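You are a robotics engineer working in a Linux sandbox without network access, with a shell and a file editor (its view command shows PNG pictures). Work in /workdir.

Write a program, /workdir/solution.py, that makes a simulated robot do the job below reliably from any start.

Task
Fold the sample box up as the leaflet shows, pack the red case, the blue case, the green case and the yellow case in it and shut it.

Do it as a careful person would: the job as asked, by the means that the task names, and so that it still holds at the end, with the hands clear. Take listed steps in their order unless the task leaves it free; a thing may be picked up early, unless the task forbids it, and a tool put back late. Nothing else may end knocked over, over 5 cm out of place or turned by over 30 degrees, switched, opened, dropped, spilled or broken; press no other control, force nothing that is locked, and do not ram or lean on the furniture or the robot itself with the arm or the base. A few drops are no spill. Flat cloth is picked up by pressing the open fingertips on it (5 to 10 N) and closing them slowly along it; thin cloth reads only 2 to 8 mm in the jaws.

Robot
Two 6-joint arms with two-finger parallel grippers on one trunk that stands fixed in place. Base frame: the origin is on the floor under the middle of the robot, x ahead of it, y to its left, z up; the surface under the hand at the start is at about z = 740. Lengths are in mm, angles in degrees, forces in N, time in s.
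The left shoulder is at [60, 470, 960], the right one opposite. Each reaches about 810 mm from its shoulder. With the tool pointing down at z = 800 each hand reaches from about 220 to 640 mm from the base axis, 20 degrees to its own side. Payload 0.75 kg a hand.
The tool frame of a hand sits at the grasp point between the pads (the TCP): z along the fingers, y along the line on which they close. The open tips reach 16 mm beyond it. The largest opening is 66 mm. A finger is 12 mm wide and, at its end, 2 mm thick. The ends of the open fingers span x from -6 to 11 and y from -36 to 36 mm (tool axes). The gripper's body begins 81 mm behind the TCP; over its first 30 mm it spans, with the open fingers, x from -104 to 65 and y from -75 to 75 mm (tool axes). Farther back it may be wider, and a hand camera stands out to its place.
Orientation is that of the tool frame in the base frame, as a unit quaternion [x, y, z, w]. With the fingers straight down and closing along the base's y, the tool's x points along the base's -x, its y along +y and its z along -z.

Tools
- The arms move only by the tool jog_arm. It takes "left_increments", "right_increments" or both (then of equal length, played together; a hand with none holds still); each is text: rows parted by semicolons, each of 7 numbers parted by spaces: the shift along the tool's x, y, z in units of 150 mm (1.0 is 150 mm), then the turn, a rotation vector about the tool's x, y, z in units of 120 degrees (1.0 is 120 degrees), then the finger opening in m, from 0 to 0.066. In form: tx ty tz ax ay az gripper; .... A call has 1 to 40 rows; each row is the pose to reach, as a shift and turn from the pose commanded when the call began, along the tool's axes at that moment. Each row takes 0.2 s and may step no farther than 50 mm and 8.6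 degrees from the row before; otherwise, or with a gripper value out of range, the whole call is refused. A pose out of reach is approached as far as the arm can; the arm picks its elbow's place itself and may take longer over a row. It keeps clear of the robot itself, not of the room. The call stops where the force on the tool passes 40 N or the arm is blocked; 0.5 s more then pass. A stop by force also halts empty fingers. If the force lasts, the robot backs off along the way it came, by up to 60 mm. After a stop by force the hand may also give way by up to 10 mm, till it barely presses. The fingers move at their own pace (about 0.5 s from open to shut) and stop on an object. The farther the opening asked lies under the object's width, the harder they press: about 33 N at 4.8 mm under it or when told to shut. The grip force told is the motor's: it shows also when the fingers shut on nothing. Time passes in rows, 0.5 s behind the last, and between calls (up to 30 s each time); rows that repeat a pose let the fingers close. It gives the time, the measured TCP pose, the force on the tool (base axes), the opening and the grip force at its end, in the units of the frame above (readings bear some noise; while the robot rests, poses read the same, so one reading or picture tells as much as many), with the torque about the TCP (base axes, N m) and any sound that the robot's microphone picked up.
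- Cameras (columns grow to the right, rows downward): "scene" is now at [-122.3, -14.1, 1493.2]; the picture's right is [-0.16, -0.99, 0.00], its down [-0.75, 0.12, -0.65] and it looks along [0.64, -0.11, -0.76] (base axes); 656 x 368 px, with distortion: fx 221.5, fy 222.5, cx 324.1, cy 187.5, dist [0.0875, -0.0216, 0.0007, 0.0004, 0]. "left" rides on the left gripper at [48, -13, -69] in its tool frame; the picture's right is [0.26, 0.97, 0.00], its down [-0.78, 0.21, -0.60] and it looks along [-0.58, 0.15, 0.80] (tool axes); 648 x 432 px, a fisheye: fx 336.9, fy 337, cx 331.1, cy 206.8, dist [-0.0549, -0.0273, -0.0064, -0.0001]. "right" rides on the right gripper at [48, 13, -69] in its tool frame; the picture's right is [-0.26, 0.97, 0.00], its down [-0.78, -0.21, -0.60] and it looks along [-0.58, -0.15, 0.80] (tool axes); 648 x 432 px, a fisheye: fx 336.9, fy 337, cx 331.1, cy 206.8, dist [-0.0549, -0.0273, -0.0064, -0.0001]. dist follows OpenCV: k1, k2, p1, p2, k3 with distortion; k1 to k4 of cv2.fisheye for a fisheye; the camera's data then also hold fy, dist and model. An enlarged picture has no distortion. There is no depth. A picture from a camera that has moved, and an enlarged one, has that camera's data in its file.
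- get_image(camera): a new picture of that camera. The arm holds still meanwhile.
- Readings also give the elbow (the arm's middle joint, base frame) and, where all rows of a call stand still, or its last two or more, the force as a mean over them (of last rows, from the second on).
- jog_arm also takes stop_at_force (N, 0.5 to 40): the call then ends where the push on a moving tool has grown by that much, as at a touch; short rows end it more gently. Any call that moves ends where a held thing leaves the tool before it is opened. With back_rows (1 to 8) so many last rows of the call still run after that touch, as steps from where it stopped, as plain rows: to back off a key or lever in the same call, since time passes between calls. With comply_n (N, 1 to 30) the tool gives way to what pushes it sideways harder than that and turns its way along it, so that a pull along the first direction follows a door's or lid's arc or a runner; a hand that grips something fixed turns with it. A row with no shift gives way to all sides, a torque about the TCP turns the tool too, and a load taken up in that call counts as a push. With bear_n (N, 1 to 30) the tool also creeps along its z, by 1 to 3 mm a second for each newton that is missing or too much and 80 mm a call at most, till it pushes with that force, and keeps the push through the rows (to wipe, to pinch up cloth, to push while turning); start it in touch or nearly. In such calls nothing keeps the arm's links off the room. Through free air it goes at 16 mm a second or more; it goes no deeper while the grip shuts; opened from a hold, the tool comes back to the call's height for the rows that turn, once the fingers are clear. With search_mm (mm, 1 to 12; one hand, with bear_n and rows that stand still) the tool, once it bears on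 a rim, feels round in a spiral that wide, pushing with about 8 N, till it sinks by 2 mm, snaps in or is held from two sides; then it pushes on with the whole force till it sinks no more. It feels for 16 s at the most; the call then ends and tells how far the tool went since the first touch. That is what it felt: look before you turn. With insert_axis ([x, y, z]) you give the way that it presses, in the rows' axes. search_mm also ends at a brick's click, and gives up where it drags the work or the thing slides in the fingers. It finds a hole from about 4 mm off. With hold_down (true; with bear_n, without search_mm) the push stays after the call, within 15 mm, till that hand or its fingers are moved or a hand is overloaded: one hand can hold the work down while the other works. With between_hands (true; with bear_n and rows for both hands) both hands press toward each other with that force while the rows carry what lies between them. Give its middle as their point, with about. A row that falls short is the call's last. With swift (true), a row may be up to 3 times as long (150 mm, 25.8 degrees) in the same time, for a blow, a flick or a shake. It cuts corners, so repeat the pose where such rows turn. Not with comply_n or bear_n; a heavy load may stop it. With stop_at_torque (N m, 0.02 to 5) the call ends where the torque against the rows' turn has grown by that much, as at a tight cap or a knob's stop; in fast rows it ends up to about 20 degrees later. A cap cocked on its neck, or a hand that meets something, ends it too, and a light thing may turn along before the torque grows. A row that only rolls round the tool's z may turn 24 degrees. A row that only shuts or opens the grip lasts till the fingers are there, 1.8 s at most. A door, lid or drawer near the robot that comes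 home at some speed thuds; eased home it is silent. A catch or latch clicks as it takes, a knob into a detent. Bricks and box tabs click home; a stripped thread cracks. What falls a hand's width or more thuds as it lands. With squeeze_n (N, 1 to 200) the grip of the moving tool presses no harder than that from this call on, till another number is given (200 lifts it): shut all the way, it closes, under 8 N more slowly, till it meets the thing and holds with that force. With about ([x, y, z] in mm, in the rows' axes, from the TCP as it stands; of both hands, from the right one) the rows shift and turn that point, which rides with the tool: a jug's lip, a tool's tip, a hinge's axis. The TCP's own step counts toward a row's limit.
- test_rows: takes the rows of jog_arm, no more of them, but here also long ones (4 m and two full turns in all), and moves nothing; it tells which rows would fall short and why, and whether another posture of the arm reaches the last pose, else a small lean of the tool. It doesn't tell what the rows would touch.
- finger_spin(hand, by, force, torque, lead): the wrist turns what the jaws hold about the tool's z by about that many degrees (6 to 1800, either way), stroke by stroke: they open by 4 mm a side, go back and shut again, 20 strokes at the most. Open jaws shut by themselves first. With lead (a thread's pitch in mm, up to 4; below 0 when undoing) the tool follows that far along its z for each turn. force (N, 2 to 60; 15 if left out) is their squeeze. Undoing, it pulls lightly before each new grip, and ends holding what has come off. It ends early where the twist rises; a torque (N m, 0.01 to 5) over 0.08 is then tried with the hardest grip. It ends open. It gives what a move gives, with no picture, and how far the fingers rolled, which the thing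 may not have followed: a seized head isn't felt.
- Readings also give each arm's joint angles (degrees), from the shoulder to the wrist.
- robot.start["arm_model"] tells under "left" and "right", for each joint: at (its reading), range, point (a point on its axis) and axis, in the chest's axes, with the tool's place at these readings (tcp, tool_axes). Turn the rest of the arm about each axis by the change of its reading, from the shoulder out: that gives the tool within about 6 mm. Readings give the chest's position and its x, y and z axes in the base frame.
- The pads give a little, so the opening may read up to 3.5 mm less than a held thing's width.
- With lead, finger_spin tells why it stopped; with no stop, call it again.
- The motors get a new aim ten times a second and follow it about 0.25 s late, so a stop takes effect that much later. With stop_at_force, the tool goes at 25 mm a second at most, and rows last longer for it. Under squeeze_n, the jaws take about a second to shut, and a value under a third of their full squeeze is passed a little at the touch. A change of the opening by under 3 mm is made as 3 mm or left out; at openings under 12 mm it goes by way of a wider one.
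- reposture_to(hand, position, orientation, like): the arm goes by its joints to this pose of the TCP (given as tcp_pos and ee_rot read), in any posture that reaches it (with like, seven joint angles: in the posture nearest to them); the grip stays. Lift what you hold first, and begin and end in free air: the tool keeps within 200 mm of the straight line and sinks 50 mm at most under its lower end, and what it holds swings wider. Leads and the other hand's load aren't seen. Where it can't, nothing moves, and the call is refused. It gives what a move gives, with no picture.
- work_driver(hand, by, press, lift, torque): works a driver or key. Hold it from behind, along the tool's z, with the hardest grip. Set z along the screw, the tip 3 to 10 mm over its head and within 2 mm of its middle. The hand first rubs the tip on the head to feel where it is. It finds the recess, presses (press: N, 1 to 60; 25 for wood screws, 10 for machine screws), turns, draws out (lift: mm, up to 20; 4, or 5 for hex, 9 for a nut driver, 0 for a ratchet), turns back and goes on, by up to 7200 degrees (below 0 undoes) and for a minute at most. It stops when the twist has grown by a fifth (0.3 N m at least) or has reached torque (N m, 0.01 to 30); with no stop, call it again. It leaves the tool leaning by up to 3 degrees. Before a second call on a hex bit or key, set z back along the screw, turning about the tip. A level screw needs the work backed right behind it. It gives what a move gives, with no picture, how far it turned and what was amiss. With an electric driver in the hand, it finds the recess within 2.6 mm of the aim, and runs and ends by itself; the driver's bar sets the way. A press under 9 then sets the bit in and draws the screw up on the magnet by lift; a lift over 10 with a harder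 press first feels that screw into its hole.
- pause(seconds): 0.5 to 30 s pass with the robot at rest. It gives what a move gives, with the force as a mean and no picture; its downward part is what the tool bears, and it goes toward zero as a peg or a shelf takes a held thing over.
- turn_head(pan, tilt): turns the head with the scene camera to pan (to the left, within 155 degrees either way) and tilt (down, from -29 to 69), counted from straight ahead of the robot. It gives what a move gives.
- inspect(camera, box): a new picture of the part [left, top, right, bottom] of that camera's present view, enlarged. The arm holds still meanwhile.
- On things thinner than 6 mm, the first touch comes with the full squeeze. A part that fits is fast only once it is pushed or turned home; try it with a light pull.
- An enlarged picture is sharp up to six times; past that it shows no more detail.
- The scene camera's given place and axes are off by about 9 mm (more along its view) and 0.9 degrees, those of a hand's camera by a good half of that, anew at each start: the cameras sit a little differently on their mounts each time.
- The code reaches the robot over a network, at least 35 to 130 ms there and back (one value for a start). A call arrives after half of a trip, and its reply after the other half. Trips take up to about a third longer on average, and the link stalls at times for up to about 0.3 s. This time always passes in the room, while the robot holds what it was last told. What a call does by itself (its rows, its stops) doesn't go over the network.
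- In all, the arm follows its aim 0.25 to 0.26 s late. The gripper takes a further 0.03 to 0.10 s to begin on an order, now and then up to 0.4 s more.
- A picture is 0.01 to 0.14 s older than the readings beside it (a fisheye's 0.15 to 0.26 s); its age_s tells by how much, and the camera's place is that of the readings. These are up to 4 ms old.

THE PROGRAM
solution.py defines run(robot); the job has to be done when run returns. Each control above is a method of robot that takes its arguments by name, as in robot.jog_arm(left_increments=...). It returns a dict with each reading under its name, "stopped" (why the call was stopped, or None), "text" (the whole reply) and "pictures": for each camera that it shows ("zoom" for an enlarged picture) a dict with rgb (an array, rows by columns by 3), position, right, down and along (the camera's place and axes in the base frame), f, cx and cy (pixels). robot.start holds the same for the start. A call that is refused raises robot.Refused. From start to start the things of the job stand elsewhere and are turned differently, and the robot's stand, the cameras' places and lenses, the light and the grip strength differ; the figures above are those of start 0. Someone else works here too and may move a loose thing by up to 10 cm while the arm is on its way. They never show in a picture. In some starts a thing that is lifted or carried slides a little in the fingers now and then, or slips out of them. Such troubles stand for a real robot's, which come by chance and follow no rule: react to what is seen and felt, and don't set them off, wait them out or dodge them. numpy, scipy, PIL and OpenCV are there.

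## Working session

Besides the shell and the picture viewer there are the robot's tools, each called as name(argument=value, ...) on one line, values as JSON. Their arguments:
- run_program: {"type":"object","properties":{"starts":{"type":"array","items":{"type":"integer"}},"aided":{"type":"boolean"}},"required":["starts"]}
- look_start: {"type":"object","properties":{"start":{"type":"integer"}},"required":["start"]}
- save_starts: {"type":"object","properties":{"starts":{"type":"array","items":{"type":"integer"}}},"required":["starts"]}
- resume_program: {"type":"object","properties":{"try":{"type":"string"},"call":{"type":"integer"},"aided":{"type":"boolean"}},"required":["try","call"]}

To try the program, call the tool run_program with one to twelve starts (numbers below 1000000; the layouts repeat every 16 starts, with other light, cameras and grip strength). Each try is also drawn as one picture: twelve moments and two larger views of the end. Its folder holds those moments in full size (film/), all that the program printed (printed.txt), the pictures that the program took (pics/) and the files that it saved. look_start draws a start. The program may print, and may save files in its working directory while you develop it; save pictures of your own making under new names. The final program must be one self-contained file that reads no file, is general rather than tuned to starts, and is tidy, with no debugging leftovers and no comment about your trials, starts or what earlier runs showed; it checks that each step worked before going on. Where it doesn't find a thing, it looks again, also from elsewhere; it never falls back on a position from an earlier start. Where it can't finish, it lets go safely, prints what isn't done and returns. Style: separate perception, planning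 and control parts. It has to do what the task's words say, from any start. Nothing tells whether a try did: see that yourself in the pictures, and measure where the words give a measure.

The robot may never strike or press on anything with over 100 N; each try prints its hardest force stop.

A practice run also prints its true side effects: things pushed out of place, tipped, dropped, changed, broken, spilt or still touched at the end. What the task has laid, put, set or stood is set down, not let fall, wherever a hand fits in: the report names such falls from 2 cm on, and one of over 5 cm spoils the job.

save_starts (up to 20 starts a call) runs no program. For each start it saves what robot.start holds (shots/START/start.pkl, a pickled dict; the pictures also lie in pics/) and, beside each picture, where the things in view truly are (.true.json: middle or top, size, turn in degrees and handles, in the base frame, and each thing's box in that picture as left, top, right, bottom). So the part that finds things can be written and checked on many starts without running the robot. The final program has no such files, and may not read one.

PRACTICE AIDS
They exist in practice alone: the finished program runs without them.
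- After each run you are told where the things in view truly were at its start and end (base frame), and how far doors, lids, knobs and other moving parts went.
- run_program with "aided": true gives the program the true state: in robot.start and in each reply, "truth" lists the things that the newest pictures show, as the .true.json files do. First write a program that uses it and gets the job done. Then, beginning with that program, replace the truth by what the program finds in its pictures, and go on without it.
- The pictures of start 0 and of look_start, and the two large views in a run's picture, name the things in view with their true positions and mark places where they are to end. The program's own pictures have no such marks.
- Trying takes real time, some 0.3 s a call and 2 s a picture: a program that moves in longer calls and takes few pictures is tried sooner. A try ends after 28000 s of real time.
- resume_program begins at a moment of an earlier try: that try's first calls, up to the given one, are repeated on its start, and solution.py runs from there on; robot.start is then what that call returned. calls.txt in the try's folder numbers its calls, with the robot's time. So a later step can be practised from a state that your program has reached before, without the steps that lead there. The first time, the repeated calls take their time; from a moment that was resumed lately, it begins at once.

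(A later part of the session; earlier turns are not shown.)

```bash
cd /workdir; cat src/plan.py | sed -n 1,360p
```

```text
from work import *

# ======================================================================================
# Planning: strokes of a hand in the box frame, and where the box has to lie for them
# ======================================================================================


def edge_points(solid, step=16.0):
    """Points along the edges of a solid made by block()."""
    points = []
    for i in range(8):
        for j in (i | 1, i | 2, i | 4):
            if j != i:
                count = int(np.linalg.norm(solid[j] - solid[i]) / step) + 2
                points.append(np.linspace(solid[i], solid[j], count))
    return np.unique(np.vstack(points).round(3), axis=0)


FOREARM_RADIUS = 45.0
BODY_POINTS = {h: np.vstack([edge_points(s) for s in hand_body_solids(h)]) for h in SIDE}


def finger_points(opening, sides=(1, -1), step=1.0):
    """Points along the long edges of the fingers."""
    z = np.arange(16, -81, -step)
    table = np.array([(at, *x, *y) for at, x, y in FINGER_SECTIONS])[::-1]
    x0, x1, y0, y1 = (np.interp(z, table[:, 0], table[:, k]) for k in range(1, 5))
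    return np.vstack([np.c_[x, s * (opening / 2 + y), z] for s in sides for x in (x0, x1) for y in (y0, y1)])


def hand_points(hand, T, opening):
    return apply(T, np.vstack([BODY_POINTS[hand], finger_points(opening, step=12.0)]))


def arm_points(hand, T, opening):
    """The hand and, as points on its axis, the forearm."""
    frames = joint_frames(hand, joints_for(hand, T))
    return hand_points(hand, T, opening), np.linspace(frames[2][:3, 3], frames[4][:3, 3], 14)


def arms_apart(one, other):
    """Least distance between two arms, as given by arm_points."""
    return min(cKDTree(a).query(b, distance_upper_bound=200)[0].min() - FOREARM_RADIUS * (i + j)
               for i, a in enumerate(one) for j, b in enumerate(other))


def box_clearance(points, angles):
    """Least distance of points (box frame) from the panels that don't lie on the table."""
    least = np.inf
    for name, T in panel_poses(angles).items():
        outline = PANELS[name][3]
        if apply(T, np.c_[outline, np.zeros(len(outline))])[:, 2].max() > 6:
            distances = distance_to_block(apply(inverse(T), points), np.r_[outline.min(0), 0], np.r_[outline.max(0), CARD])
            least = min(least, distances.min())
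    return least


def case_clearance(points, case):
    half = CASE_WIDTH / 2
    return distance_to_block(apply(inverse(case), points), vec(-half, -half, 0), vec(half, half, CASE_HEIGHT)).min(initial=np.inf)


def outline_of(points, step=12.0):
    """Points round the convex hull of points as seen from above."""
    if not len(points):
        return np.zeros((0, 2))
    hull = cv2.convexHull(points[:, :2].astype("f4"))[:, 0].astype(float)
    return np.vstack([np.linspace(a, b, int(np.linalg.norm(b - a) / step) + 1, endpoint=False)
                      for a, b in zip(hull, np.roll(hull, -1, 0))])


class Shadow:
    """What a set of points (z from the table) covers from above, in the layers that obstacles take up.
    The robot keeps its hands off its own plate as if they were at their widest."""

    def __init__(self, points, thin=outline_of, widest=None):
        z, widest = points[:, 2], points if widest is None else widest
        self.low = 6 * np.unique(np.rint(points[z < CASE_HEIGHT + 9, :2] / 6), axis=0)
        self.plate = thin(widest[(widest[:, 2] > 22) & (widest[:, 2] < PLATE_Z + 12 - TABLE_Z)])
        self.foot, self.high = thin(points[z < 60]), thin(points[(z >= 60) & (z < 240)])


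class Room:
    """The fixed things on the table, and the cases that lie on it."""

    def __init__(self, distances, cases):
        self.distances, self.cases = distances, cases

    def without(self, colours):
        return Room(self.distances, {colour: case for colour, case in self.cases.items() if colour not in colours})

    @staticmethod
    def placed(frames, xy):
        return np.einsum("nij,mj->nmi", frames[:, :2, :2], xy) + frames[:, None, :2, 3]

    def free(self, xy):
        cells = np.rint((xy - (MAP_X[0], MAP_Y[0])) / MAP_CELL).astype(int)
        cells = np.clip(cells, 0, np.array(self.distances.shape) - 1)
        return self.distances[cells[..., 0], cells[..., 1]]

    def clearance(self, frames, shadow):
        """For each frame that the shadow may be given in: its distance from the fixed things.
        The leaflet leans away from the box, which leaves more room higher up."""
        return np.min([(self.placed(frames, shadow.plate)[..., 0] - PLATE_X - 6).min(1, initial=999),
                       self.free(self.placed(frames, shadow.foot)).min(1, initial=999) - 4,
                       self.free(self.placed(frames, shadow.high)).min(1, initial=999) + 10], 0)

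    def from_case(self, colour, xy):
        case, half = self.cases[colour], vec(CASE_WIDTH, CASE_WIDTH) / 2
        local = (xy - apply(case, CASE_MIDDLE)[:2]) @ rz(heading(case[:, 0]))[:2, :2]
        return distance_to_block(local, -half, half).min(-1, initial=999)

    def near(self, xy, gap):
        """The cases that lie within the gap of these points."""
        return [colour for colour in self.cases if self.from_case(colour, xy) < gap]

    def in_the_way(self, frames, shadow, gap):
        """For each frame and each case: whether the shadow comes within the gap of it."""
        low = self.placed(frames, shadow.low)
        return np.array([self.from_case(colour, low) < gap for colour in self.cases], bool).reshape(-1, len(frames)).T


def crease_frame(hinge, along, angles=None):
    """In the box frame: origin on the crease, x across it to the flap lying flat, z to the inner face."""
    parent, at, axis, _ = PANELS[hinge]
    return panel_poses(angles or {})[parent] @ pose(at + np.abs(axis) * along,
                                                     np.stack([np.cross(UP, axis), -axis, UP], 1))


def crease_torque(hinge, angle):
    """N mm that it takes to fold a crease to this angle."""
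    _, _, axis, outline = PANELS[hinge]
    return 1.1 * np.ptp(outline @ axis[:2]) * min(angle / 10, 1)


def jaws(point, finger, tilt, opening, flip, lean=0.0):
    """The tool in a crease frame, closing across the crease, with a fingertip (1: the outer one, -1: the
    inner one) at point (x, z). Tilt raises the outer one; lean turns the hand about the line between them."""
    across = vec(cos(tilt), 0, sin(tilt))
    z = ry(-tilt) @ vec(0, sin(lean), -cos(lean))
    middle = vec(point[0], 0, point[1]) + ry(-tilt) @ vec(-finger * opening / 2, 0, TIP_HALF_WIDTH * abs(sin(lean)))
    return tip_at(middle, np.stack([np.cross(flip * across, z), flip * across, z], 1))


class Stroke:
    """What one hand does, as named runs of waypoints in the box frame; the first waypoint is in free air."""

    def __init__(self, hand, frame=np.eye(4), cost=0.0, **runs):
        self.hand, self.cost, self.frame = hand, cost, frame
        self.runs = {name: [way.seen_from(frame) for way in ways] for name, ways in runs.items()}
        ways = [way for run in self.runs.values() for way in run]
        self.first = ways[0]
        self.keys, opening = [(raised_to(ways[0].tool, 110), ways[0].grip)], None
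        for way in ways:
            opening = opening if way.grip is None else way.grip
            mm, degrees = gap_between(self.keys[-1][0], way.tool)
            if mm > 25 or degrees > 12 or way is ways[-1] or way.force @ way.force > 50 and mm > 4:
                self.keys.append((way.tool, opening))

    def points(self):
        return np.vstack([hand_points(self.hand, T, opening) for T, opening in self.keys])

    def tree(self):
        return cKDTree(self.points)

    def shadow(self):
        return Shadow(self.points, widest=np.vstack([hand_points(self.hand, T, WIDE_OPEN) for T, _ in self.keys]))

    def miss(self, run, tool):
        """How far the tip of a tool (box frame) is from the end of a run, along the stroke's own axes."""
        return (apply(tool, TIP) - apply(self.runs[run][-1].tool, TIP)) @ self.frame[:3, :3]

    def margin(self, boxes, room):
        """For each pose of the box: by how many mm, roughly, it may lie off before this stroke fails."""
        q = np.unwrap([joints_for(self.hand, boxes @ T) for T, _ in self.keys], axis=0, period=360)
        margin = 3 * np.minimum(q - JOINT_LOW, JOINT_HIGH - q).min((0, 2)) - 9
        reached = np.flatnonzero(margin > 0)
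        if len(reached):
            margin[reached] = np.minimum(margin[reached], room.clearance(boxes[reached], self.shadow))
        return margin


def hands_apart(worker, holder):
    held = hand_points(holder.hand, holder.runs["press"][-1].tool, 0)
    return worker.tree.query(held, distance_upper_bound=60)[0].min()


def variants(alongs, leans=(0,)):
    return itertools.product(SIDE, alongs, leans, (1, -1))


def crack_strokes(hinge, width, alongs, tilt=36):
    """Set the outer finger on the table and draw it against the edge of a flat flap. Close bit by bit while
    the inner one comes down and pins the card beside the flap; then tilt the hand about the inner one."""
    hard = (0, 0, -30)
    for hand, along, lean, flip in variants(alongs):
        def outer(beyond, slant=5.0, opening=66):
            return jaws((width + beyond, -CARD / 2), 1, -slant, opening, flip, lean)

        def inner(t, opening):
            return jaws((width - 58, CARD / 2), -1, t, opening, flip, lean)
        yield Stroke(hand, crease_frame(hinge, along),
                     hover=[Way(raised(outer(7), 9), 66)],
                     touch=[Way(outer(7), force=(0, 0, -8), pace=4, rest=1)],
                     draw=[Way(outer(-3), force=(-2, 0, -8), pace=2.5)],
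                     press=[Way(outer(0), force=(-3, 0, -18), pace=8, rest=1), Way(outer(0), force=hard, rest=2)],
                     lift=[Way(outer(0, slant, opening), opening, hard, rest=2, snap=True)
                           for slant, opening in ((3.8, 62.5), (2.8, 59), (1.8, 55.5))]
                     + [Way(inner(0, 58), 32, hard, rest=1, snap=True), Way(inner(16, 56), force=hard, pace=3.3)],
                     tilt=[Way(inner(tilt, 51), force=hard, pace=6)],
                     leave=[Way(inner(tilt - 10, 64), 66, (0, 0, -4), pace=8), Way(raised(outer(6, 0), 17), pace=12)])


def lift_path(width, start, angle):
    """Where the tip of an upright finger is when its face, set beside the edge of a flap at the start
    angle, has pushed it to this angle."""
    grip = np.clip(width * sin(start) - CARD / 2, 4.0, 14.0)
    if angle <= 90:
        x, z = width * cos(angle) + CARD / 2 * sin(angle), width * sin(angle) - CARD / 2 * cos(angle)
        return vec(x - 0.088 * grip, z - grip)
    return (ry(-angle) @ (width - 12, 0, -CARD / 2))[::2]


def sweep_strokes(hinge, width, alongs, start, end, press):
    """Fold a flap that stands a little off the table over, with the inner face of one finger."""
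    for hand, along, lean, flip in variants(alongs, (0, 15, -15)):
        def at(angle, shift=(0, 0)):
            return jaws(lift_path(width, start, angle) + shift, 1, -3 if angle < 40 else 0, 66, flip, lean)

        def push(angle):
            return ry(-angle) @ (0, 0, crease_torque(hinge, angle) / (width - 12)) - (2 * (angle < 60), 0, 0)
        fold = [Way(at(a), force=push(a), pace=5) for a in np.linspace(start, end, 12)]
        yield Stroke(hand, crease_frame(hinge, along), cost=abs(lean),
                     hover=[Way(at(start, (8, 9)), 66)],
                     fold=[Way(at(start, (8, 1)), pace=5)] + fold,
                     press=[Way(at(end), force=ry(-end) @ (0, 0, press), pace=3, rest=3)],
                     leave=[Way(at(110), pace=8), Way(at(90, (14, 0)), pace=8), Way(at(90, (14, 25)))])


def ear_strokes(ear, end=139, start=0, height=8):
    """Take an ear of a standing side loosely between the fingertips and turn it in."""
    s = 1 if "+" in ear else -1
    radius = 47 if "front" in ear else 42
    frame = crease_frame(ear, s * (SIDE_U + height), {"side" + ear[-1]: 90}) @ pose((0, 0, -0.5))
    upward = frame[2, :3]
    for hand, lean, flip in itertools.product(SIDE, (0, 12, -12), (1, -1)):
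        def at(angle, opening, back=0.0, up=0.0):
            z, y = ry(-angle) @ (-upward * cos(lean) + (sin(lean), 0, 0)), ry(-angle) @ (0, 0, flip)
            tip = ry(-angle) @ (radius, 0, opening / 2 - CARD / 2 - back) + up * upward
            return tip_at(tip, np.stack([np.cross(y, z), y, z], 1))
        fold = [Way(at(a, 6), force=ry(-a) @ (0, 0, crease_torque(ear, a) / radius), pace=10)
                for a in np.linspace(start, end, 11)[1:]]
        yield Stroke(hand, frame, cost=abs(lean),
                     hover=[Way(at(start, 40, 22, 54 - height), 40)],
                     fold=[Way(at(start, 40, 20), pace=10), Way(at(start, 6, 1.6), 6, pace=5)] + fold,
                     leave=[Way(at(a, 6), pace=10) for a in np.linspace(end, 0.6 * end, 5)[1:]]
                     + [Way(at(0.6 * end, 16, 6), 16), Way(at(0.6 * end, 16, 6, 63 - height), pace=12)])


def on_inner_wall(front, top, inner, radius):
    """In the front wall's crease frame: (x, z) of a point on the back of the inner wall at these angles."""
    def way(angle):
        return vec(cos(angle), sin(angle))
    return (WALL_H * way(front) + (TOP_V - INNER_V) * way(front + top) + CARD / 2 * way(front + top + inner - 90)
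            + radius * way(front + top + inner))


def locking_runs(flip, lean):
    """Pinch the front wall and the inner wall at their foot and get the tabs into their slots: by dragging
    the inner wall down with the grip eased, or by rocking the hand so that the inner finger sinks."""
    def at(z, grip, down=0.0, tilt=0.0, **how):
        return Way(jaws((-4.2, z), 0, tilt, 0, flip, lean), grip, (0, 0, -down), **how)
    return dict(pinch=[at(16, 0, pace=1.5, rest=3, snap=True)],
                again=[at(14, 22, rest=2, snap=True), at(12, 22, 3, pace=2, rest=1), at(12, 0, 3, rest=4, snap=True)],
                drag=[at(16, 0, 6, pace=1, rest=5), at(14, 0, 14, pace=1, rest=2), at(12, 0, 22, pace=1, rest=2)],
                rock=[at(16, 18, 2, rest=2, snap=True), at(16, 18, tilt=-7, pace=3, rest=1), at(16, 0, tilt=-7, rest=4, snap=True),
                      at(16, 0, 4, -2, pace=3), at(16, 0, 4, 14, pace=3, rest=1)],
                leave=[at(14, 14, rest=2, snap=True), at(14, 28, rest=2), at(62, 28, pace=12)])


def pinch_strokes():
    for hand, along, lean, flip in variants((0,), (0, 15, -15)):
        runs = locking_runs(flip, lean)
        yield Stroke(hand, crease_frame("front", along), cost=abs(lean), hover=runs["leave"][-1:],
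                     reach=[Way(runs["pinch"][0].tool, 28, pace=10)], **runs)


def roll_strokes(front, top, inner):
    """Stand the front wall up, from the table or from where it has sprung back to. Then either crease its top,
    by a push close to it, or roll the inner wall over with the inner finger while the outer one backs the
    front wall."""
    for hand, along, lean, flip in variants((0,), (0, 15, -15)):
        def shut(point, push=0.0):
            return Way(jaws(point, -1, -50, 0, flip, lean), 0, (-push, 0, 0), 6)

        def behind(angles, radius, force=0.0, least=0.0, off=0.0, pace=4, rest=0, inward=2.0):
            wall, total = angles[0], sum(angles)
            slope = np.interp(total, (160, 180, 202, 225, 243), (50, 37, 20, 6, 0))
            point = on_inner_wall(*angles, radius) + off * vec(sin(total), -cos(total))
            opening = np.clip((CARD / 2 + 2 + off - point @ (sin(wall), -cos(wall))) / sin(wall + slope), least, 64)
            push = np.minimum(ry(-total) @ (0, 0, force), (-min(force, inward), 0, 0))
            return Way(jaws(point, -1, -slope, opening, flip, lean), opening, push, pace, rest)
        least = 48 * (top + inner < 100)
        if front < 20:
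            end = on_inner_wall(0, 1, 14, INNER_H)
            hover = shut((end[0] + 8, 11))
            stand = [shut((end[0] + 8, 1.5))] + [
                shut(on_inner_wall(*angles, INNER_H) - grip * vec(sin(26), cos(26)), 1.5) for angles, grip in
                (((0, 1, 14), end[1] - 1), ((6, 5, 22), 13), ((14, 10, 28), 15), ((30, 10, 30), 16))]
            stand += [behind((a, 16, 16), r, 3, w, pace=6) for a, r, w in ((45, 28, 12), (60, 25, 24), (75, 22, 36), (90, 20, 36))]
        else:
            hover = behind((front, top, inner), 26, 0, least, 13)
            stand = [behind((a, top, inner), 26, 3, least, pace=6) for a in np.linspace(front, 90, 5)]
        bend = max(inner, 8) + 8
        yield Stroke(hand, crease_frame("front", along), cost=abs(lean), hover=[hover], stand=stand,
                     crease=[behind((90, a, bend), r, force, w, pace=3, rest=1, inward=a / 12) for a, r, force, w in
                             ((30, 20, 8, 36), (45, 19, 8, 36), (60, 16, 9, 34), (74, 13, 11, 0), (88, 11, 13, 0), (100, 11, 16, 0))
                             if a > top],
                     back=[behind((a, t, bend - 8), r, 0, 36, off, 8) for a, t, r, off in ((90, 70, 13, 0), (70, 57, 20, 3), (50, 57, 26, 13))],
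                     roll=[behind((90, t, i), r, force, w, pace=3) for t, i, r, force, w in
                           ((78, 10, 27, 5, 48), (92, 14, 28, 7, 42), (97, 28, 30, 10, 0), (97, 42, 32, 7, 0), (97, 56, 35, 6, 0))
                           if t + i > top + inner + 8],
                     swing=[Way(jaws((x, 12 + 0.12 * (x + 23.5)), -1, slope, 3.5 - x, flip, lean), 3.5 - x - squeeze, pace=1.5)
                            for x, slope, squeeze in ((-23.5, 4, 0), (-18, 7, 6), (-13, 7, 6))],
                     **locking_runs(flip, lean))


def ridge_strokes():
    """Press the top of the rolled wall down, with the edges of both fingertips across it."""
    for hand, along, lean, flip in variants((0, -30, 30), (0, 10, -10)):
        R = rx(lean) @ rz(90 * flip) @ HAND_DOWN
        T = tip_at((along, -WALL_V + 4.5, WALL_H + CARD), R)
        yield Stroke(hand, cost=abs(lean) + abs(along) / 3, hover=[Way(raised(T, 14), 20)],
                     press=[Way(T, force=(0, 0, -force), pace=4, rest=3) for force in (10, 22, 31)],
                     leave=[Way(T, pace=4), Way(raised(T, 25))])


def lift_strokes(flap, angle=30):
    """Pinch the standing lid flap and raise the lid by it, so that the back wall stays off the table."""
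    for hand, along, lean, flip in variants((0, -45, 45), (0, 15, -15)):
        def at(back, opening, up=0.0):
            frame = crease_frame("flap", along, {"back": back})
            point = (ry(-flap) @ (20 + up, 0, -opening / 2))[::2]
            T = frame @ jaws(point, 1, flap - 90, opening, flip, lean)
            return inverse(crease_frame("flap", along)) @ T
        yield Stroke(hand, crease_frame("flap", along), cost=abs(lean) + abs(along) / 9,
                     hover=[Way(at(0, 36, 26), 36)],
                     pinch=[Way(at(0, 36), pace=10), Way(at(0, CARD), 0, rest=3)],
                     lift=[Way(at(a, CARD), pace=12) for a in (angle / 3, angle / 1.5, angle, angle / 1.5, angle * 0.42)],
                     leave=[Way(at(angle * 0.42, 30), 30, rest=1), Way(at(angle * 0.42, 30, 35))])


def behind_lid(back, lid, radius):
    """In the back wall's crease frame: (x, z) of a point on the outside of the lid."""
    return (ry(-back) @ (WALL_H, 0, 0) + ry(-back - lid) @ (radius, 0, -CARD / 2))[::2]
```

```bash
cd /workdir; cat src/plan.py | sed -n 360,710p; cat dev/harness.py; cat dev/full.py
```

```text
def back_strokes(start, end=94):
    """Slip the lower finger under the lid's end and raise it till the back wall stands."""
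    reach = FLAP_V - WALL_V
    low = 0.38 * (reach * sin(start) - 3)
    for hand, along, lean, flip in variants((0, -30, 30), (0, 15, -15)):
        def at(point, back, push=0.0, pace=15):
            return Way(jaws(point, 1, -50 + max(back - 45, 0) / 2, 66, flip, lean), 66, ry(-back) @ (0, 0, push), pace)
        rise = [at(behind_lid(a, 0, 123 + a / 10), a, 1.6) for a in np.linspace(start + 4, end, 10)]
        yield Stroke(hand, crease_frame("back", along), cost=abs(lean) + abs(along) / 3,
                     hover=[at((reach + 22, low + 26), 0)],
                     fold=[at((reach + 14, low), 0, pace=8), at((reach - 14, low), 0, pace=6)] + rise,
                     leave=[at(behind_lid(a, 0, 130), a) for a in (78, 62, 46, 32)]
                     + [at(behind_lid(32, 0, 190), 32), at(behind_lid(32, 0, 190) + (10, 70), 32)])


def lid_strokes(radius=86):
    """With the shut fingers behind the lid, stand the back wall up and carry the lid over and down."""
    for hand, along, lean, flip in variants((0, -30, 30), (0, 15, -15)):
        def at(point, push=(0, 0, 0), pace=12, rest=0):
            return Way(jaws(point, -1, -48, -3, flip, lean), 0, push, pace, rest)

        def behind(back, lid, r, pace=12):
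            torque = crease_torque("lid", 90) - 65 * sin(lid)
            return at(behind_lid(back, lid, r), ry(-back - lid) @ (0, 0, torque / r), pace)
        shut = behind_lid(90, 90, radius - 6)
        yield Stroke(hand, crease_frame("back", along), cost=abs(lean) + abs(along) / 3,
                     hover=[at(behind_lid(30, 0, 190))],
                     fold=[at(behind_lid(26, 0, 120))] + [behind(a, 0, r) for a, r in ((45, 105), (60, 100), (75, 90))]
                     + [behind(90, a, radius - 8 + a / 8) for a in np.linspace(0, 58, 6)],
                     low=[behind(90, 67, radius, 5)],
                     press=[at(shut, (-1, 0, 0), 3, 1)],
                     leave=[at(shut, pace=3), at(shut + (0, 12), pace=4), at(shut + (12, 60))])


def wall_strokes(force=22):
    """Press on the top of the front wall, leaning away from the lid; then push the edge of the lid's flap
    in over the wall with the upright back of a finger."""
    for hand, along, lean, flip in variants((0, -40, 40), (0, 15, -15)):
        def at(shift, tilt, push=(0, 0, 0), pace=4, rest=0):
            return Way(jaws(vec(0, WALL_H + CARD / 2) + shift, -1, -tilt, 0, flip, lean), 0, push, pace, rest)
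        yield Stroke(hand, crease_frame("front", along), cost=abs(lean) / 3 + abs(along) / 5, hover=[at((-5, 9), 42)],
                     press=[at((-5, 0), 42, (-3, 0, -force / 2)), at((-5, 0), 42, (-6, 0, -force), rest=1)],
                     off=[at((-5, 0), 42, (0, 0, -5)), at((3, 5), 42), at((40, 12), 42, pace=10), at((40, 6), 22, pace=10)],
                     brace=[at((x, 6), 22, (-push, 0, 0), 4) for x, push in ((10, 0), (2, 1), (-6, 2.5), (-13, 3.5))],
                     leave=[at((0, 8), 22), at((25, 20), 22, pace=8)])


LEANS = [(0, 0)] + [(azimuth, lean) for lean in (15, 30) for azimuth in range(0, 360, 45)]


def hold_strokes(spots, force=22):
    """Press the card on the table with the shut fingers."""
    for hand, spot, (azimuth, lean), roll in itertools.product(SIDE, spots, LEANS, (0, 90, 180, 270)):
        R = leaning(azimuth, lean, roll)
        T = tip_at((*spot, CARD + TIP_HALF_WIDTH * abs(R[2, 0])), R)
        yield Stroke(hand, cost=lean / 3 + 3 * spots.index(spot), hover=[Way(raised(T, 9), 0)],
                     press=[Way(T, force=(0, 0, -force), pace=4, rest=1)], leave=[Way(raised(T, 15), pace=5)])


def floor_strokes(states, cases):
    """Press on the floor where the box, in these states, and the cases in it leave room: at best between the cases."""
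    for stroke in hold_strokes([(u, v) for u in (0, -4, 4, -9, 9, -25, 25, -48, 48) for v in (-30, -10, 12)]):
        off_cases = min((case_clearance(stroke.points, case) for case in cases), default=np.inf)
        off_box = min(box_clearance(stroke.points, angles) for angles in states) if off_cases > 0.5 else 0
        if off_box > 5:
            stroke.cost += 8 * max(10 - off_box, 0) + 15 * max(3.5 - off_cases, 0)
            yield stroke


def square_strokes(side):
    """Pinch a side so that it stands upright."""
    for hand, along, lean, flip in variants((0, 30), (0, 15, -15)):
        def at(z, opening):
            return jaws((0, z), 0, 4, opening, flip, lean)
        yield Stroke(hand, crease_frame(side, along), cost=abs(lean), hover=[Way(at(54, 36), 36)],
                     pinch=[Way(at(14, 36), pace=10), Way(at(14, 0), 0, rest=4)],
                     leave=[Way(at(14, 26), 26, rest=2), Way(at(54, 26), pace=12)])


def clamp_strokes(force=22):
    """Pinch a side at its foot so that it stands upright, and press the box on the table."""
    for side in ("side+", "side-"):
        for hand, (along, away), flip in itertools.product(SIDE, ((45, 0), (34, 15), (18, 28)), (1, -1)):
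            lean = -away if "+" in side else away

            def at(x, z, opening):
                return jaws((x, z), -1, 3, opening, flip, lean)
            yield Stroke(hand, crease_frame(side, along), cost=abs(lean) / 3,
                         hover=[Way(at(-8, 52, 36), 36)],
                         reach=[Way(at(-8, 4, 36), pace=10)],
                         pinch=[Way(at(-CARD / 2, 4, CARD), 0, pace=4, rest=4)],
                         press=[Way(at(-CARD / 2, CARD / 2, CARD), force=(0, 0, -force), pace=4, rest=1)],
                         leave=[Way(at(-CARD / 2, 5, CARD), pace=4), Way(at(-8, 6, 20), 20, rest=1),
                                Way(at(-8, 52, 20), pace=12)])


CASE_LEANS = (0, 10, -10, 20, -20, 30, -30, 40, -40, 50, -50)


def case_grip(lean):
    """The tool in a case's frame, closing along its x."""
    return tip_at((0, 0, 5 + TIP_HALF_WIDTH * abs(sin(lean))), leaning(90, lean))


def packed_pose(colour):
    return pose((*CASE_SPOTS[colour], CARD))


def put_strokes(colour, hand):
    for lean, yaw in itertools.product(CASE_LEANS[:5], (0, 180)):
        T = packed_pose(colour) @ pose(R=rz(yaw)) @ case_grip(lean)
        yield Stroke(hand, cost=abs(lean), put=[Way(T, 52)])


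class Task:
    """The ways in which one hand may do a piece of work, and in which the other may hold the box meanwhile.
    clear(stroke) tells whether a holder keeps off the box; the arms stay the gap apart."""

    def __init__(self, workers, holders=(), clear=lambda stroke: True, gap=22, lever_cost=0.0):
        self.workers, self.holders, self.gap, self.lever_cost = list(workers), list(holders), gap, lever_cost
        self.clear = functools.cache(clear)
        self.apart = functools.cache(hands_apart)

    def margins(self, strokes, boxes, room):
        return np.array([stroke.margin(boxes, room) for stroke in strokes]).reshape(-1, len(boxes))

    def go_together(self, worker, holder, box):
        if worker.hand == holder.hand or not self.clear(holder) or self.apart(worker, holder) < self.gap:
            return False
        held = arm_points(holder.hand, box @ holder.runs["press"][-1].tool, 0)
        return all(arms_apart(held, arm_points(worker.hand, box @ T, opening)) >= self.gap for T, opening in worker.keys)

    def levers(self):
        """How far each holder is from the line along which each worker pushes."""
        tips = np.array([apply(holder.first.tool, TIP) for holder in self.holders])
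        return np.array([np.abs(apply(inverse(worker.frame), tips)[:, 1]) for worker in self.workers])

    def pick(self, working, holding, boxes, least):
        """Given their margins, the best worker and holder for all of these poses of the box, or None."""
        def costs(strokes, margins):
            return np.where(margins >= least, [stroke.cost for stroke in strokes] - np.minimum(margins, 25), np.inf)
        cost = costs(self.workers, working)
        if not self.holders:
            return (self.workers[cost.argmin()], None) if cost.min() < np.inf else None
        cost = cost[:, None] + costs(self.holders, holding) + self.lever_cost * self.levers
        pairs = np.argwhere(cost < np.inf)
        for i, j in pairs[np.argsort(cost[cost < np.inf])]:
            if all(self.go_together(self.workers[i], self.holders[j], box) for box in boxes):
                return self.workers[i], self.holders[j]
        return None

    def choice(self, boxes, room, least):
        return self.pick(*(self.margins(strokes, boxes, room).min(1) for strokes in (self.workers, self.holders)), boxes, least)

    def choices(self, boxes, room, least):
        """The choice for each of the box's poses in turn."""
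        working, holding = (self.margins(strokes, boxes, room) for strokes in (self.workers, self.holders))
        return (self.pick(working[:, k], holding[:, k], [box], least) for k, box in enumerate(boxes))


def blank_shadow(angles):
    return Shadow(rim_points(angles)[::2], lambda points: points[:, :2])


def slide_between(start, boxes, f):
    """The poses that a fraction f of straight slides from one pose of the box leads to."""
    a = vec(*start[:2, 3], heading(start[:, 0]))
    return np.array([on_table(*(a + f * (vec(*box[:2, 3], heading(box[:, 0])) - a))) for box in boxes])


def find_place(task, later, box, angles, room, first_yaw):
    """Where to slide the box to for a task, and for as many of the later ones as may be."""
    yaw = heading(box[:, 0])
    yaws = {yaw} | {y for y in first_yaw + np.arange(-24, 25, 8.0) if abs(y) < max(abs(yaw), 10) and abs(y - yaw) > 4}
    places = np.array(list(itertools.product(np.arange(280, 490, 12.5), np.arange(-215, 130, 15.0), yaws)))
    boxes = np.array([on_table(*place) for place in places])
    blank = blank_shadow(angles)
    keep = (room.clearance(boxes, blank) > 8) & (task.margins(task.workers, boxes, room).max(0) >= 8)
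    places, boxes = places[keep], boxes[keep]
    if not len(boxes):
        raise Failed("there is no place where the hands reach the box")
    blocked = room.in_the_way(boxes, blank, 24)
    passable = np.ones(len(boxes), bool)
    for f in np.linspace(0, 1, 8)[1:-1]:
        between = slide_between(box, boxes, f)
        passable &= room.clearance(between, blank) > min(room.clearance(box[None], blank)[0] - 2, 4)
        blocked |= room.in_the_way(between, blank, 8)
    cost = (0.5 * np.linalg.norm(places[:, :2] - box[:2, 3], axis=1) + 2 * np.abs(places[:, 2]) + 70 * blocked.sum(1)
            + 4 * np.maximum(22 - task.margins(task.workers, boxes, room).max(0), 0))
    for rank, other in enumerate(later):
        cost += 50 / (1 + rank / 3) * (other.margins(other.workers, boxes, room).max(0) < 14)
    order = [k for k in np.argsort(cost) if passable[k]]
    for least in (14, 8):
        for first in range(0, len(order), 120):
            batch = order[first:first + 120]
            for k, chosen in zip(batch, task.choices(boxes[batch], room, least)):
                if chosen:
                    return boxes[k]
    raise Failed("there is no place where the hands reach the box")


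def sweep_between(hand, a, b):
    """Poses from a to b with the tip on a straight line, turned as the joints would turn."""
    q, tips = [joints_for(hand, T) for T in (a, b)], [apply(T, TIP) for T in (a, b)]
    count = int(max(np.abs(q[1] - q[0]).max() / 20, np.linalg.norm(tips[1] - tips[0]) / 45)) + 1
    return [tip_at(tips[0] + f * (tips[1] - tips[0]), tool_at(hand, q[0] + f * (q[1] - q[0]))[:3, :3])
            for f in np.arange(1, count) / count] + [b]


def find_route(hand, start, goal, height, room_at):
    """Poses that lift a hand, carry it over and lower it. room_at(pose) is below 0 where it would be too near to something."""
    best = (-np.inf,)
    for top in TABLE_Z + height + np.array([0, 60, 120]):
        a, b = raised_to(start, top), raised_to(goal, top)
        enough = min(0, room_at(a) - 3, room_at(b) - 3) if top == TABLE_Z + height else 0
        detours = [[pose(rz(azimuth) @ (130, 0, 0)) @ end] for azimuth in range(0, 360, 45) for end in (b, a)]
        for detour in [[]] + detours:
            corners = [a, *detour, b]
            poses = [a] + [T for pair in zip(corners, corners[1:]) for T in sweep_between(hand, *pair)]
            least = 0.0
            for T in poses:
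                least = min(least, room_at(T), 20 * joint_margin(hand, T))
                if least < min(best[0], -8):
                    break
            if least >= max(enough, -8):
                return poses + [goal]
            if least > best[0]:
                best = (least, poses + [goal])
    return best[1]


def case_picks(case, opening, room_at):
    """The ways to take a case between two upright faces: the hand, the tool's pose, and that pose in a frame of the
    case that has its x on the line of closing. room_at(hand, pose, opening) is below 0 too near to something."""
    middle = apply(case, CASE_MIDDLE)
    frames = [case @ pose(R=rz(quarter)) for quarter in (0, 90, 180, 270)]
    for lean, hand, frame in itertools.product(CASE_LEANS, SIDE, frames):
        pick = pose(middle - CASE_MIDDLE, rz(heading(frame[:, 0]))) @ case_grip(lean)
        if abs(frame[2, 0]) < 0.1 and all(joint_margin(hand, T) > 3 and room_at(hand, T, opening + 4) > 0
                                          for T in (pick, raised(pick, 65), pick @ pose((0, 0, -60)))):
            yield hand, pick, inverse(frame) @ pick


def lean_of(tool):
    return np.degrees(np.arccos(min(-tool[2, 2], 1)))


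def find_case_move(picks, targets, room_at):
    """The hand and the poses of its tool that take a case to the first of the targets that any pick serves."""
    for target in targets if picks else ():
        middle, moves = apply(target, CASE_MIDDLE), []
        for (hand, pick, grip), half in itertools.product(picks, (0, 180)):
            put = pose(middle, rz(half)) @ pose(-middle) @ target @ grip
            if lean_of(put) < 56 and joint_margin(hand, put) > 4:
                swing = np.abs(joints_for(hand, put) - joints_for(hand, pick)).max()
                margin = min(joint_margin(hand, pick), joint_margin(hand, put), 12)
                moves.append((max(lean_of(pick), lean_of(put)) + swing / 15 - margin, len(moves), hand, pick, put))
        for _, _, hand, pick, put in sorted(moves):
            if room_at(hand, put, 50) > 0 and joint_margin(hand, raised(put, 65)) > 4:
                return hand, pick, put
    return None


def free_spots(colour, box, room):
    """The places in the box that no other case takes up, this case's own first."""
    spots = [box @ packed_pose(name) for name in sorted(CASE_SPOTS, key=lambda name: name != colour)]
    return [spot for spot in spots if not room.without([colour]).near(outline_of(apply(spot, case_block()), 4), 2)]


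def spare_places(colour, box, taken, room):
    """Poses at which a case lies handy, off the box and away from the taken points, the best first."""
    xy = np.array(list(itertools.product(np.arange(260, 560, 20.0), np.arange(-520, 521, 20.0))))
    away = np.minimum(cKDTree(taken).query(xy)[0],
                      distance_to_block((xy - box[:2, 3]) @ box[:2, :2], vec(-130, -150), vec(130, 280)))
    free = (away > 58) & (room.free(xy) > 70)
    for other, case in room.cases.items():
        free &= (np.linalg.norm(xy - case[:2, 3], axis=1) > 85) | (other == colour)
    here = room.cases[colour][:2, 3]
    cost = 0.2 * np.linalg.norm(xy - here, axis=1) - np.minimum(away, 130) + 0.3 * np.abs(xy[:, 0] - 380)
    best = [k for k in np.argsort(cost) if free[k]]
    return [on_table(*xy[k], yaw) for k in best[:12] + best[12::5] for yaw in (0, 90)]


class Flap:
    """A flap that is folded up from the table: its width, the places along it to work at, the angle to
    sweep it to and the force to press it with, the least angle to rest at, and where to hold the card."""

    def __init__(self, width, alongs, end, press, enough, spots):
        self.width, self.alongs, self.end, self.press, self.enough, self.spots = width, alongs, end, press, enough, spots


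ON_FLOOR = [(0, 45), (0, -45), (0, 100), (0, -100)]
ON_LID = [(0, 190), (0, 150), (0, 230), (40, 150), (-40, 150), (0, 100)]
FLAPS = {**{"side" + tag: Flap(WALL_H, (-55, 0, 55), 151, 14, 80, ON_FLOOR) for tag in "+-"},
         **{"wing" + tag: Flap(37.5, (205, 185, 225), 153, 16, 90.5, ON_LID) for tag in "+-"},
         "flap": Flap(36, (0, -45, 45), 112, 7, 58, ON_LID)}


@functools.cache
def crack_task(hinge):
    if hinge == "top":
        return Task(crack_strokes(hinge, TOP_V - INNER_END_V, (0,)))
    return Task(crack_strokes(hinge, FLAPS[hinge].width, FLAPS[hinge].alongs))


def keeps_off(states, cases=()):
    """A test whether a stroke keeps off the box in these states, and off these cases in it."""
    return lambda stroke: (all(box_clearance(stroke.points, angles) > 10 for angles in states)
                           and all(case_clearance(stroke.points, case) > 2.5 for case in cases))


def sweep_task(hinge, angles):
    flap = FLAPS[hinge]
    return Task(sweep_strokes(hinge, flap.width, flap.alongs, max(angles[hinge], 14), flap.end, flap.press),
                hold_strokes(flap.spots, 28), keeps_off([{**angles, hinge: flap.end - 5}]), lever_cost=0.25)


def ear_task(ear, angles):
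    """The back ears are turned farther, so that they rest square and let the back wall up."""
    end, height = (139, 8) if "front" in ear else (158, 26)
    return Task(ear_strokes(ear, end, angles[ear], height), hold_strokes([(0, 30), (0, -30), (0, 100), (0, -100)]),
                keeps_off([angles, {**angles, ear: 90}, {**angles, ear: end}]))


def slide_tasks(angles, cases):
    """Ways to slide the box: with one hand on the floor and one on the lid, which also turns it, or with one."""
    clear = keeps_off([angles], cases)
    on_floor = [stroke for stroke in hold_strokes([(0, -30), (0, 30)], 12) if clear(stroke)]
    if angles["back"] > 3:
        return [Task(on_floor)]
    return [Task(on_floor, hold_strokes([(0, 190), (0, 230), (0, 150)], 12), clear, gap=35), Task(on_floor)]


@functools.cache
def roll_task(front=0, top=0, inner=0):
    return Task(roll_strokes(front, top, inner), clamp_strokes(), gap=8)


@functools.cache
def lid_task():
    return Task(lid_strokes(), wall_strokes())
import sys, os, pickle, time, builtins, traceback
sys.path.insert(0,'/workdir/src')
from skills import *
np.set_printoptions(precision=1, suppress=True, linewidth=170)
OUT=open('out.txt','w')
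def log(*a): builtins._print(*[round(float(v),2) if isinstance(v,(float,np.floating)) else v for v in a],file=OUT,flush=True)
if not hasattr(builtins,'_print'): builtins._print=builtins.print
builtins.print=log
TRUE={'front wall':'front','wall top':'top','inner wall':'inner','back wall':'back','lid':'lid','lid flap':'flap'}
for w,t in (('left','-'),('right','+')):
    TRUE.update({w+' side':'side'+t,w+' front ear':'front ear'+t,w+' back ear':'back ear'+t,w+' lid wing':'wing'+t})
class Proxy:
    def __init__(s,robot,n=0): s.r=robot; s.n=n; s.start=robot.start; s.Refused=robot.Refused; s.truth={}; s.fresh={}; s.note(robot.start); s.hist=[]
    def note(s,r):
        s.fresh={}
        for t in r.get('truth',[]): s.truth[t['name']]=t; s.fresh[t['name']]=t
    def __getattr__(s,k):
        f=getattr(s.r,k)
        def g(**kw):
            s.n+=1; r=f(**kw); s.note(r); return r
        return g
    def angles(s): return {TRUE[n[11:]]:round(t['now'],1) for n,t in s.fresh.items() if n[11:] in TRUE and n.startswith('sample box')}
    def box(s):
        t=s.fresh.get('sample box'); return t and (t['centre'],t['yaw'],t['tilt'])
def checkpoint(c,name):
    r=c.robot; c.robot=c.motion.robot=None
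    for p in [getattr(c,'overview',None),*c.estimate.lenses.values()]:
        if p: p['rgb']=np.zeros((*p['rgb'].shape[:2],0),'u1')
    pickle.dump((c,r.n),open(f'cp_{name}.pkl','wb')); c.robot=c.motion.robot=r
    if not name.isdigit(): log('CHECKPOINT',name,'call',r.n)
def restore(robot,path):
    c,n=pickle.load(open('/workdir/runs/'+path,'rb')); c.robot=c.motion.robot=Proxy(robot,n); CELL.append(c)
    c.estimate.__dict__.setdefault('lift',dict.fromkeys(SIDE,0.0))
    c.estimate.__dict__.setdefault('lenses',{h:robot.start['pictures'].get(h) for h in SIDE} if 'pictures' in robot.start else {})
    c.estimate.__dict__.setdefault('offsets',np.zeros(12))
    for h in c.hands.values(): h.__dict__.setdefault('touches',0)
    for k in ('searched','astray'): c.__dict__.setdefault(k,{})
    c.__dict__.setdefault('made',collections.Counter())
    return c
CELL=[]
def _expect(self,hinge,angle,spread):
    i=self.ANGLES.start+HINGES.index(hinge); self.reset(slice(i,i+1),angle,[spread])
Estimate.expect=_expect
SHOTS=[]
def shot(c,label='',cam='scene',pts=None):
    if cam=='scene': pic=c.zoom(c.corners() if pts is None else pts,8)
    else: pic=c.picture(cam)
    im=cv2.resize((255*(pic['rgb']/255)**.75).astype('u1'),(520,320),interpolation=cv2.INTER_AREA).copy(); cv2.putText(im,label,(5,18),0,.55,(255,255,0),2); SHOTS.append(im)
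    S=SHOTS[-9:]; S=S+[im*0]*(-len(S)%3)
    cv2.imwrite('sheet.png',np.vstack([np.hstack(S[i:i+3]) for i in range(0,len(S),3)])[...,::-1])
def state(c,h,label=''):
    H=c.hands[h]; B=inverse(c.estimate.box)
    log(label,h,'tip',apply(B,H.tip),'goal',apply(B@H.goal,TIP),'F',B[:3,:3]@H.felt,'w',H.width,{k:v for k,v in c.robot.angles().items() if abs(v)>.25},c.robot.box())
def guarded(f):
    def run(robot):
        try: f(robot)
        except Exception: log(traceback.format_exc())
        if CELL: checkpoint(CELL[-1],'end')
    return run
def sync(c,label='',show=False):
    """box pose from the scene camera, hinge angles from the truth"""
    est=c.estimate
    pic=c.zoom(c.corners(),10)
    for n,t in c.robot.truth.items():
        if n[11:] in TRUE and n.startswith('sample box'): est.expect(TRUE[n[11:]],t['now'],0.05)
    est.box_may_have_moved(8,3)
    r=est.see_box('scene',pic,c.solids(),(24,16,10,6,4,3,3))
    print('sync',label,int(r[0]),r[1],est.x[est.BOX],c.robot.box(),' '.join('%s:%d'%(k.replace('front ear','fe').replace('back ear','be'),round(v)) for k,v in est.angles.items() if abs(v)>1.6))
    if show: keep(pic,label)
    return est.box
def keep(pic,label):
    im=cv2.resize((255*(pic['rgb']/255)**.75).astype('u1'),(520,320),interpolation=cv2.INTER_AREA).copy(); cv2.putText(im,label,(5,18),0,.55,(255,255,0),2); SHOTS.append(im)
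    S=SHOTS[-9:]; S=S+[im*0]*(-len(S)%3)
    cv2.imwrite('sheet.png',np.vstack([np.hstack(S[i:i+3]) for i in range(0,len(S),3)])[...,::-1])
def cheat(c):
    b=c.robot.truth['sample box']; c.estimate.reset(c.estimate.BOX,(b['centre'][0]+4,b['centre'][1]+1,b['yaw']),(3,3,1))
SERVO=[]
_take=Motion.take
def take(self,reply):
    _take(self,reply)
    for n,h in self.hands.items():
        if h.command is not None and not reply.get('stopped'): SERVO.append((n,h.command.copy(),h.read.copy(),h.felt.copy(),vec(*reply[n+'_moment']),vec(*reply[n+'_joint angles'])))
    return reply
WATCH=[]
def peek(c,names):
    c.zoom(c.corners(names),2); A=c.robot.angles()
    return {n:A.get(n) for n in names} if len(names)<2 else [A.get(n) for n in names]+[c.robot.box() and c.robot.box()[0][:2]]
def note(c,stroke,run):
    H=c.hands[stroke.hand]; C=inverse(c.estimate.box@stroke.frame)
    print('  ',stroke.hand[0],run,'tip',apply(C,H.tip),'off',apply(C,H.tip)-apply(C@H.goal,TIP),'F',C[:3,:3]@H.felt,'w',H.width,c.motion.reply[stroke.hand+'_grasp_force'],c.motion.reply.get('heard') or '',peek(c,WATCH) if WATCH else '')
DATA=[]
GROUPS=(['side+','front ear+','back ear+'],['front','top','inner'],['side-','front ear-','back ear-'],['back','lid','wing+','wing-','flap'])
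def true_angles(c): return {TRUE[n[11:]]:t['now'] for n,t in c.robot.truth.items() if n[11:] in TRUE and n.startswith('sample box')}
def record(c,cam,pic,hinges,hand):
    est=c.estimate
    DATA.append(dict(cam=cam,n=c.robot.n,pic={k:v for k,v in pic.items() if k!='rgb'},hinges=hinges,hand=hand,x=est.x.copy(),cov=est.cov.copy(),solids=c.solids(),
        angles=true_angles(c),box=c.robot.truth.get('sample box'),offsets=est.offsets.copy(),cases=dict(c.room.cases),tools={h.name:(h.read,h.width) for h in c.hands.values()}))
    pickle.dump((DATA,est.mount,c.gains),open('data.pkl','wb'))
def short(A): return ' '.join('%s:%d'%(k.replace('front ear','fe').replace('back ear','be'),round(v)) for k,v in A.items() if abs(v)>1.6)
_view=Cell.view
def view(c,name,points):
    V=_view(c,name,points); record(c,name,V.whole,*getattr(c,'asked',((),False))); return V
_init=View.__init__
def vinit(s,name,picture,*a): _init(s,name,picture,*a); s.whole=picture
View.__init__=vinit
def observe(c,*hinges,place_only=False):
    est=c.estimate; c.asked=(hinges,place_only)
    if hinges:
        for names in GROUPS: c.zoom(c.corners(names),2)
    t0=time.process_time()
    Cell.observe(c,*hinges,place_only=place_only)
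    if 'sample box' not in c.robot.truth: return
    b=c.robot.truth['sample box']; t=vec(*b['centre'][:2],b['yaw'])
    if not hasattr(c,'bias'): c.bias=est.x[est.BOX]-t
    A=true_angles(c); E=est.angles; d=est.x[est.BOX]-t-c.bias
    old=getattr(c,'said',{}); ch=[k for k,v in A.items() if (abs(v-E[k])>4 and (abs(v-old.get(k,(0,0))[0])>2.5 or abs(E[k]-old.get(k,(0,0))[1])>2.5)) or k in hinges or ('front' in hinges and ('side' in k or 'front ear' in k))]
    if hinges or not place_only or np.abs(d*(1,1,2)).max()>3:
        print('aim ' if place_only else 'sync',c.robot.n,est.x[est.BOX].round(),'err',d,('tilt %.0f'%b['tilt'])*(b['tilt']>1),' '.join('%s:%.0f/%.0f'%(k.replace('front ear','fe').replace('back ear','be'),E[k],A[k]) for k in ch)); c.said={**old,**{k:(A[k],E[k]) for k in ch}}
    if len(c.parked())==2: checkpoint(c,str(c.robot.n))
def dev(c):
    c.__class__=Job; Job.note=note; Job.observe=observe; Job.view=view
    return c
def watch(*n): WATCH[:]=n
def go(c,first=None,last=None):
    names=[n for n,_ in c.steps()]
    for name,step in c.steps()[names.index(first) if first else 0:names.index(last)+1 if last else None]:
        print('==',name,'t',c.motion.reply['time_s']); step(); checkpoint(c,name.replace(' ','_'))
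def again(c,task):
    """the worker and holder of a task that the hands are at"""
    def near(strokes,way): return min(strokes,key=lambda s:sum(gap_between(c.estimate.box@way(s).tool,c.hands[s.hand].goal)))
    h=near(task.holders,lambda s:s.runs['press'][-1])
    return min((s for s in task.workers if s.hand!=h.hand),key=lambda s:min(sum(gap_between(c.estimate.box@w.tool,c.hands[s.hand].goal)) for r in s.runs.values() for w in r)),h
def each(c,w,run,**o):
    for k in range(len(w.runs[run])): c.do(w,run,part=slice(k,k+1),**o)
def restore_any(robot,name):
    import glob
    best=[]
    start=os.getcwd(); 
    for k,p in enumerate(sorted(glob.glob(f'/workdir/runs/*/cp_{name}.pkl'),reverse=True)[:14]):
        try: c,n=pickle.load(open(p,'rb'))
        except Exception: continue
        r=c.motion.reply
        best.append((0.01*k+abs(r['time_s']-robot.start['time_s'])+sum(np.abs(np.array(r[h+'_tcp_pos'])-robot.start[h+'_tcp_pos']).sum() for h in SIDE),p[14:]))
    best.sort(); log('restored',best[:2]); return restore(robot,best[0][1])
def adopt(robot,path,call):
    """an earlier checkpoint, brought up to a later moment at which both hands are parked"""
    c=dev(restore(robot,path)); c.robot.n=call; est=c.estimate
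    for h in SIDE: c.hands[h].take(robot.start); c.motion.reposture(h,park_pose(h))
    c.motion.run({h:[Way(park_pose(h),66)] for h in SIDE})
    for names in GROUPS: c.zoom(c.corners(names),2)
    c.zoom(c.corners(),2)
    for n,a in true_angles(c).items(): est.expect(n,a,0.05)
    b=c.robot.truth['sample box']; est.x[est.BOX]=vec(*b['centre'][:2],b['yaw'])+c.bias
    c.observe(); return c
import sys; sys.path.insert(0,'/workdir/dev')
from harness import *
@guarded
def run(robot):
    c=dev(Job(Proxy(robot))); CELL.append(c); c.survey(); checkpoint(c,'survey'); go(c)
```

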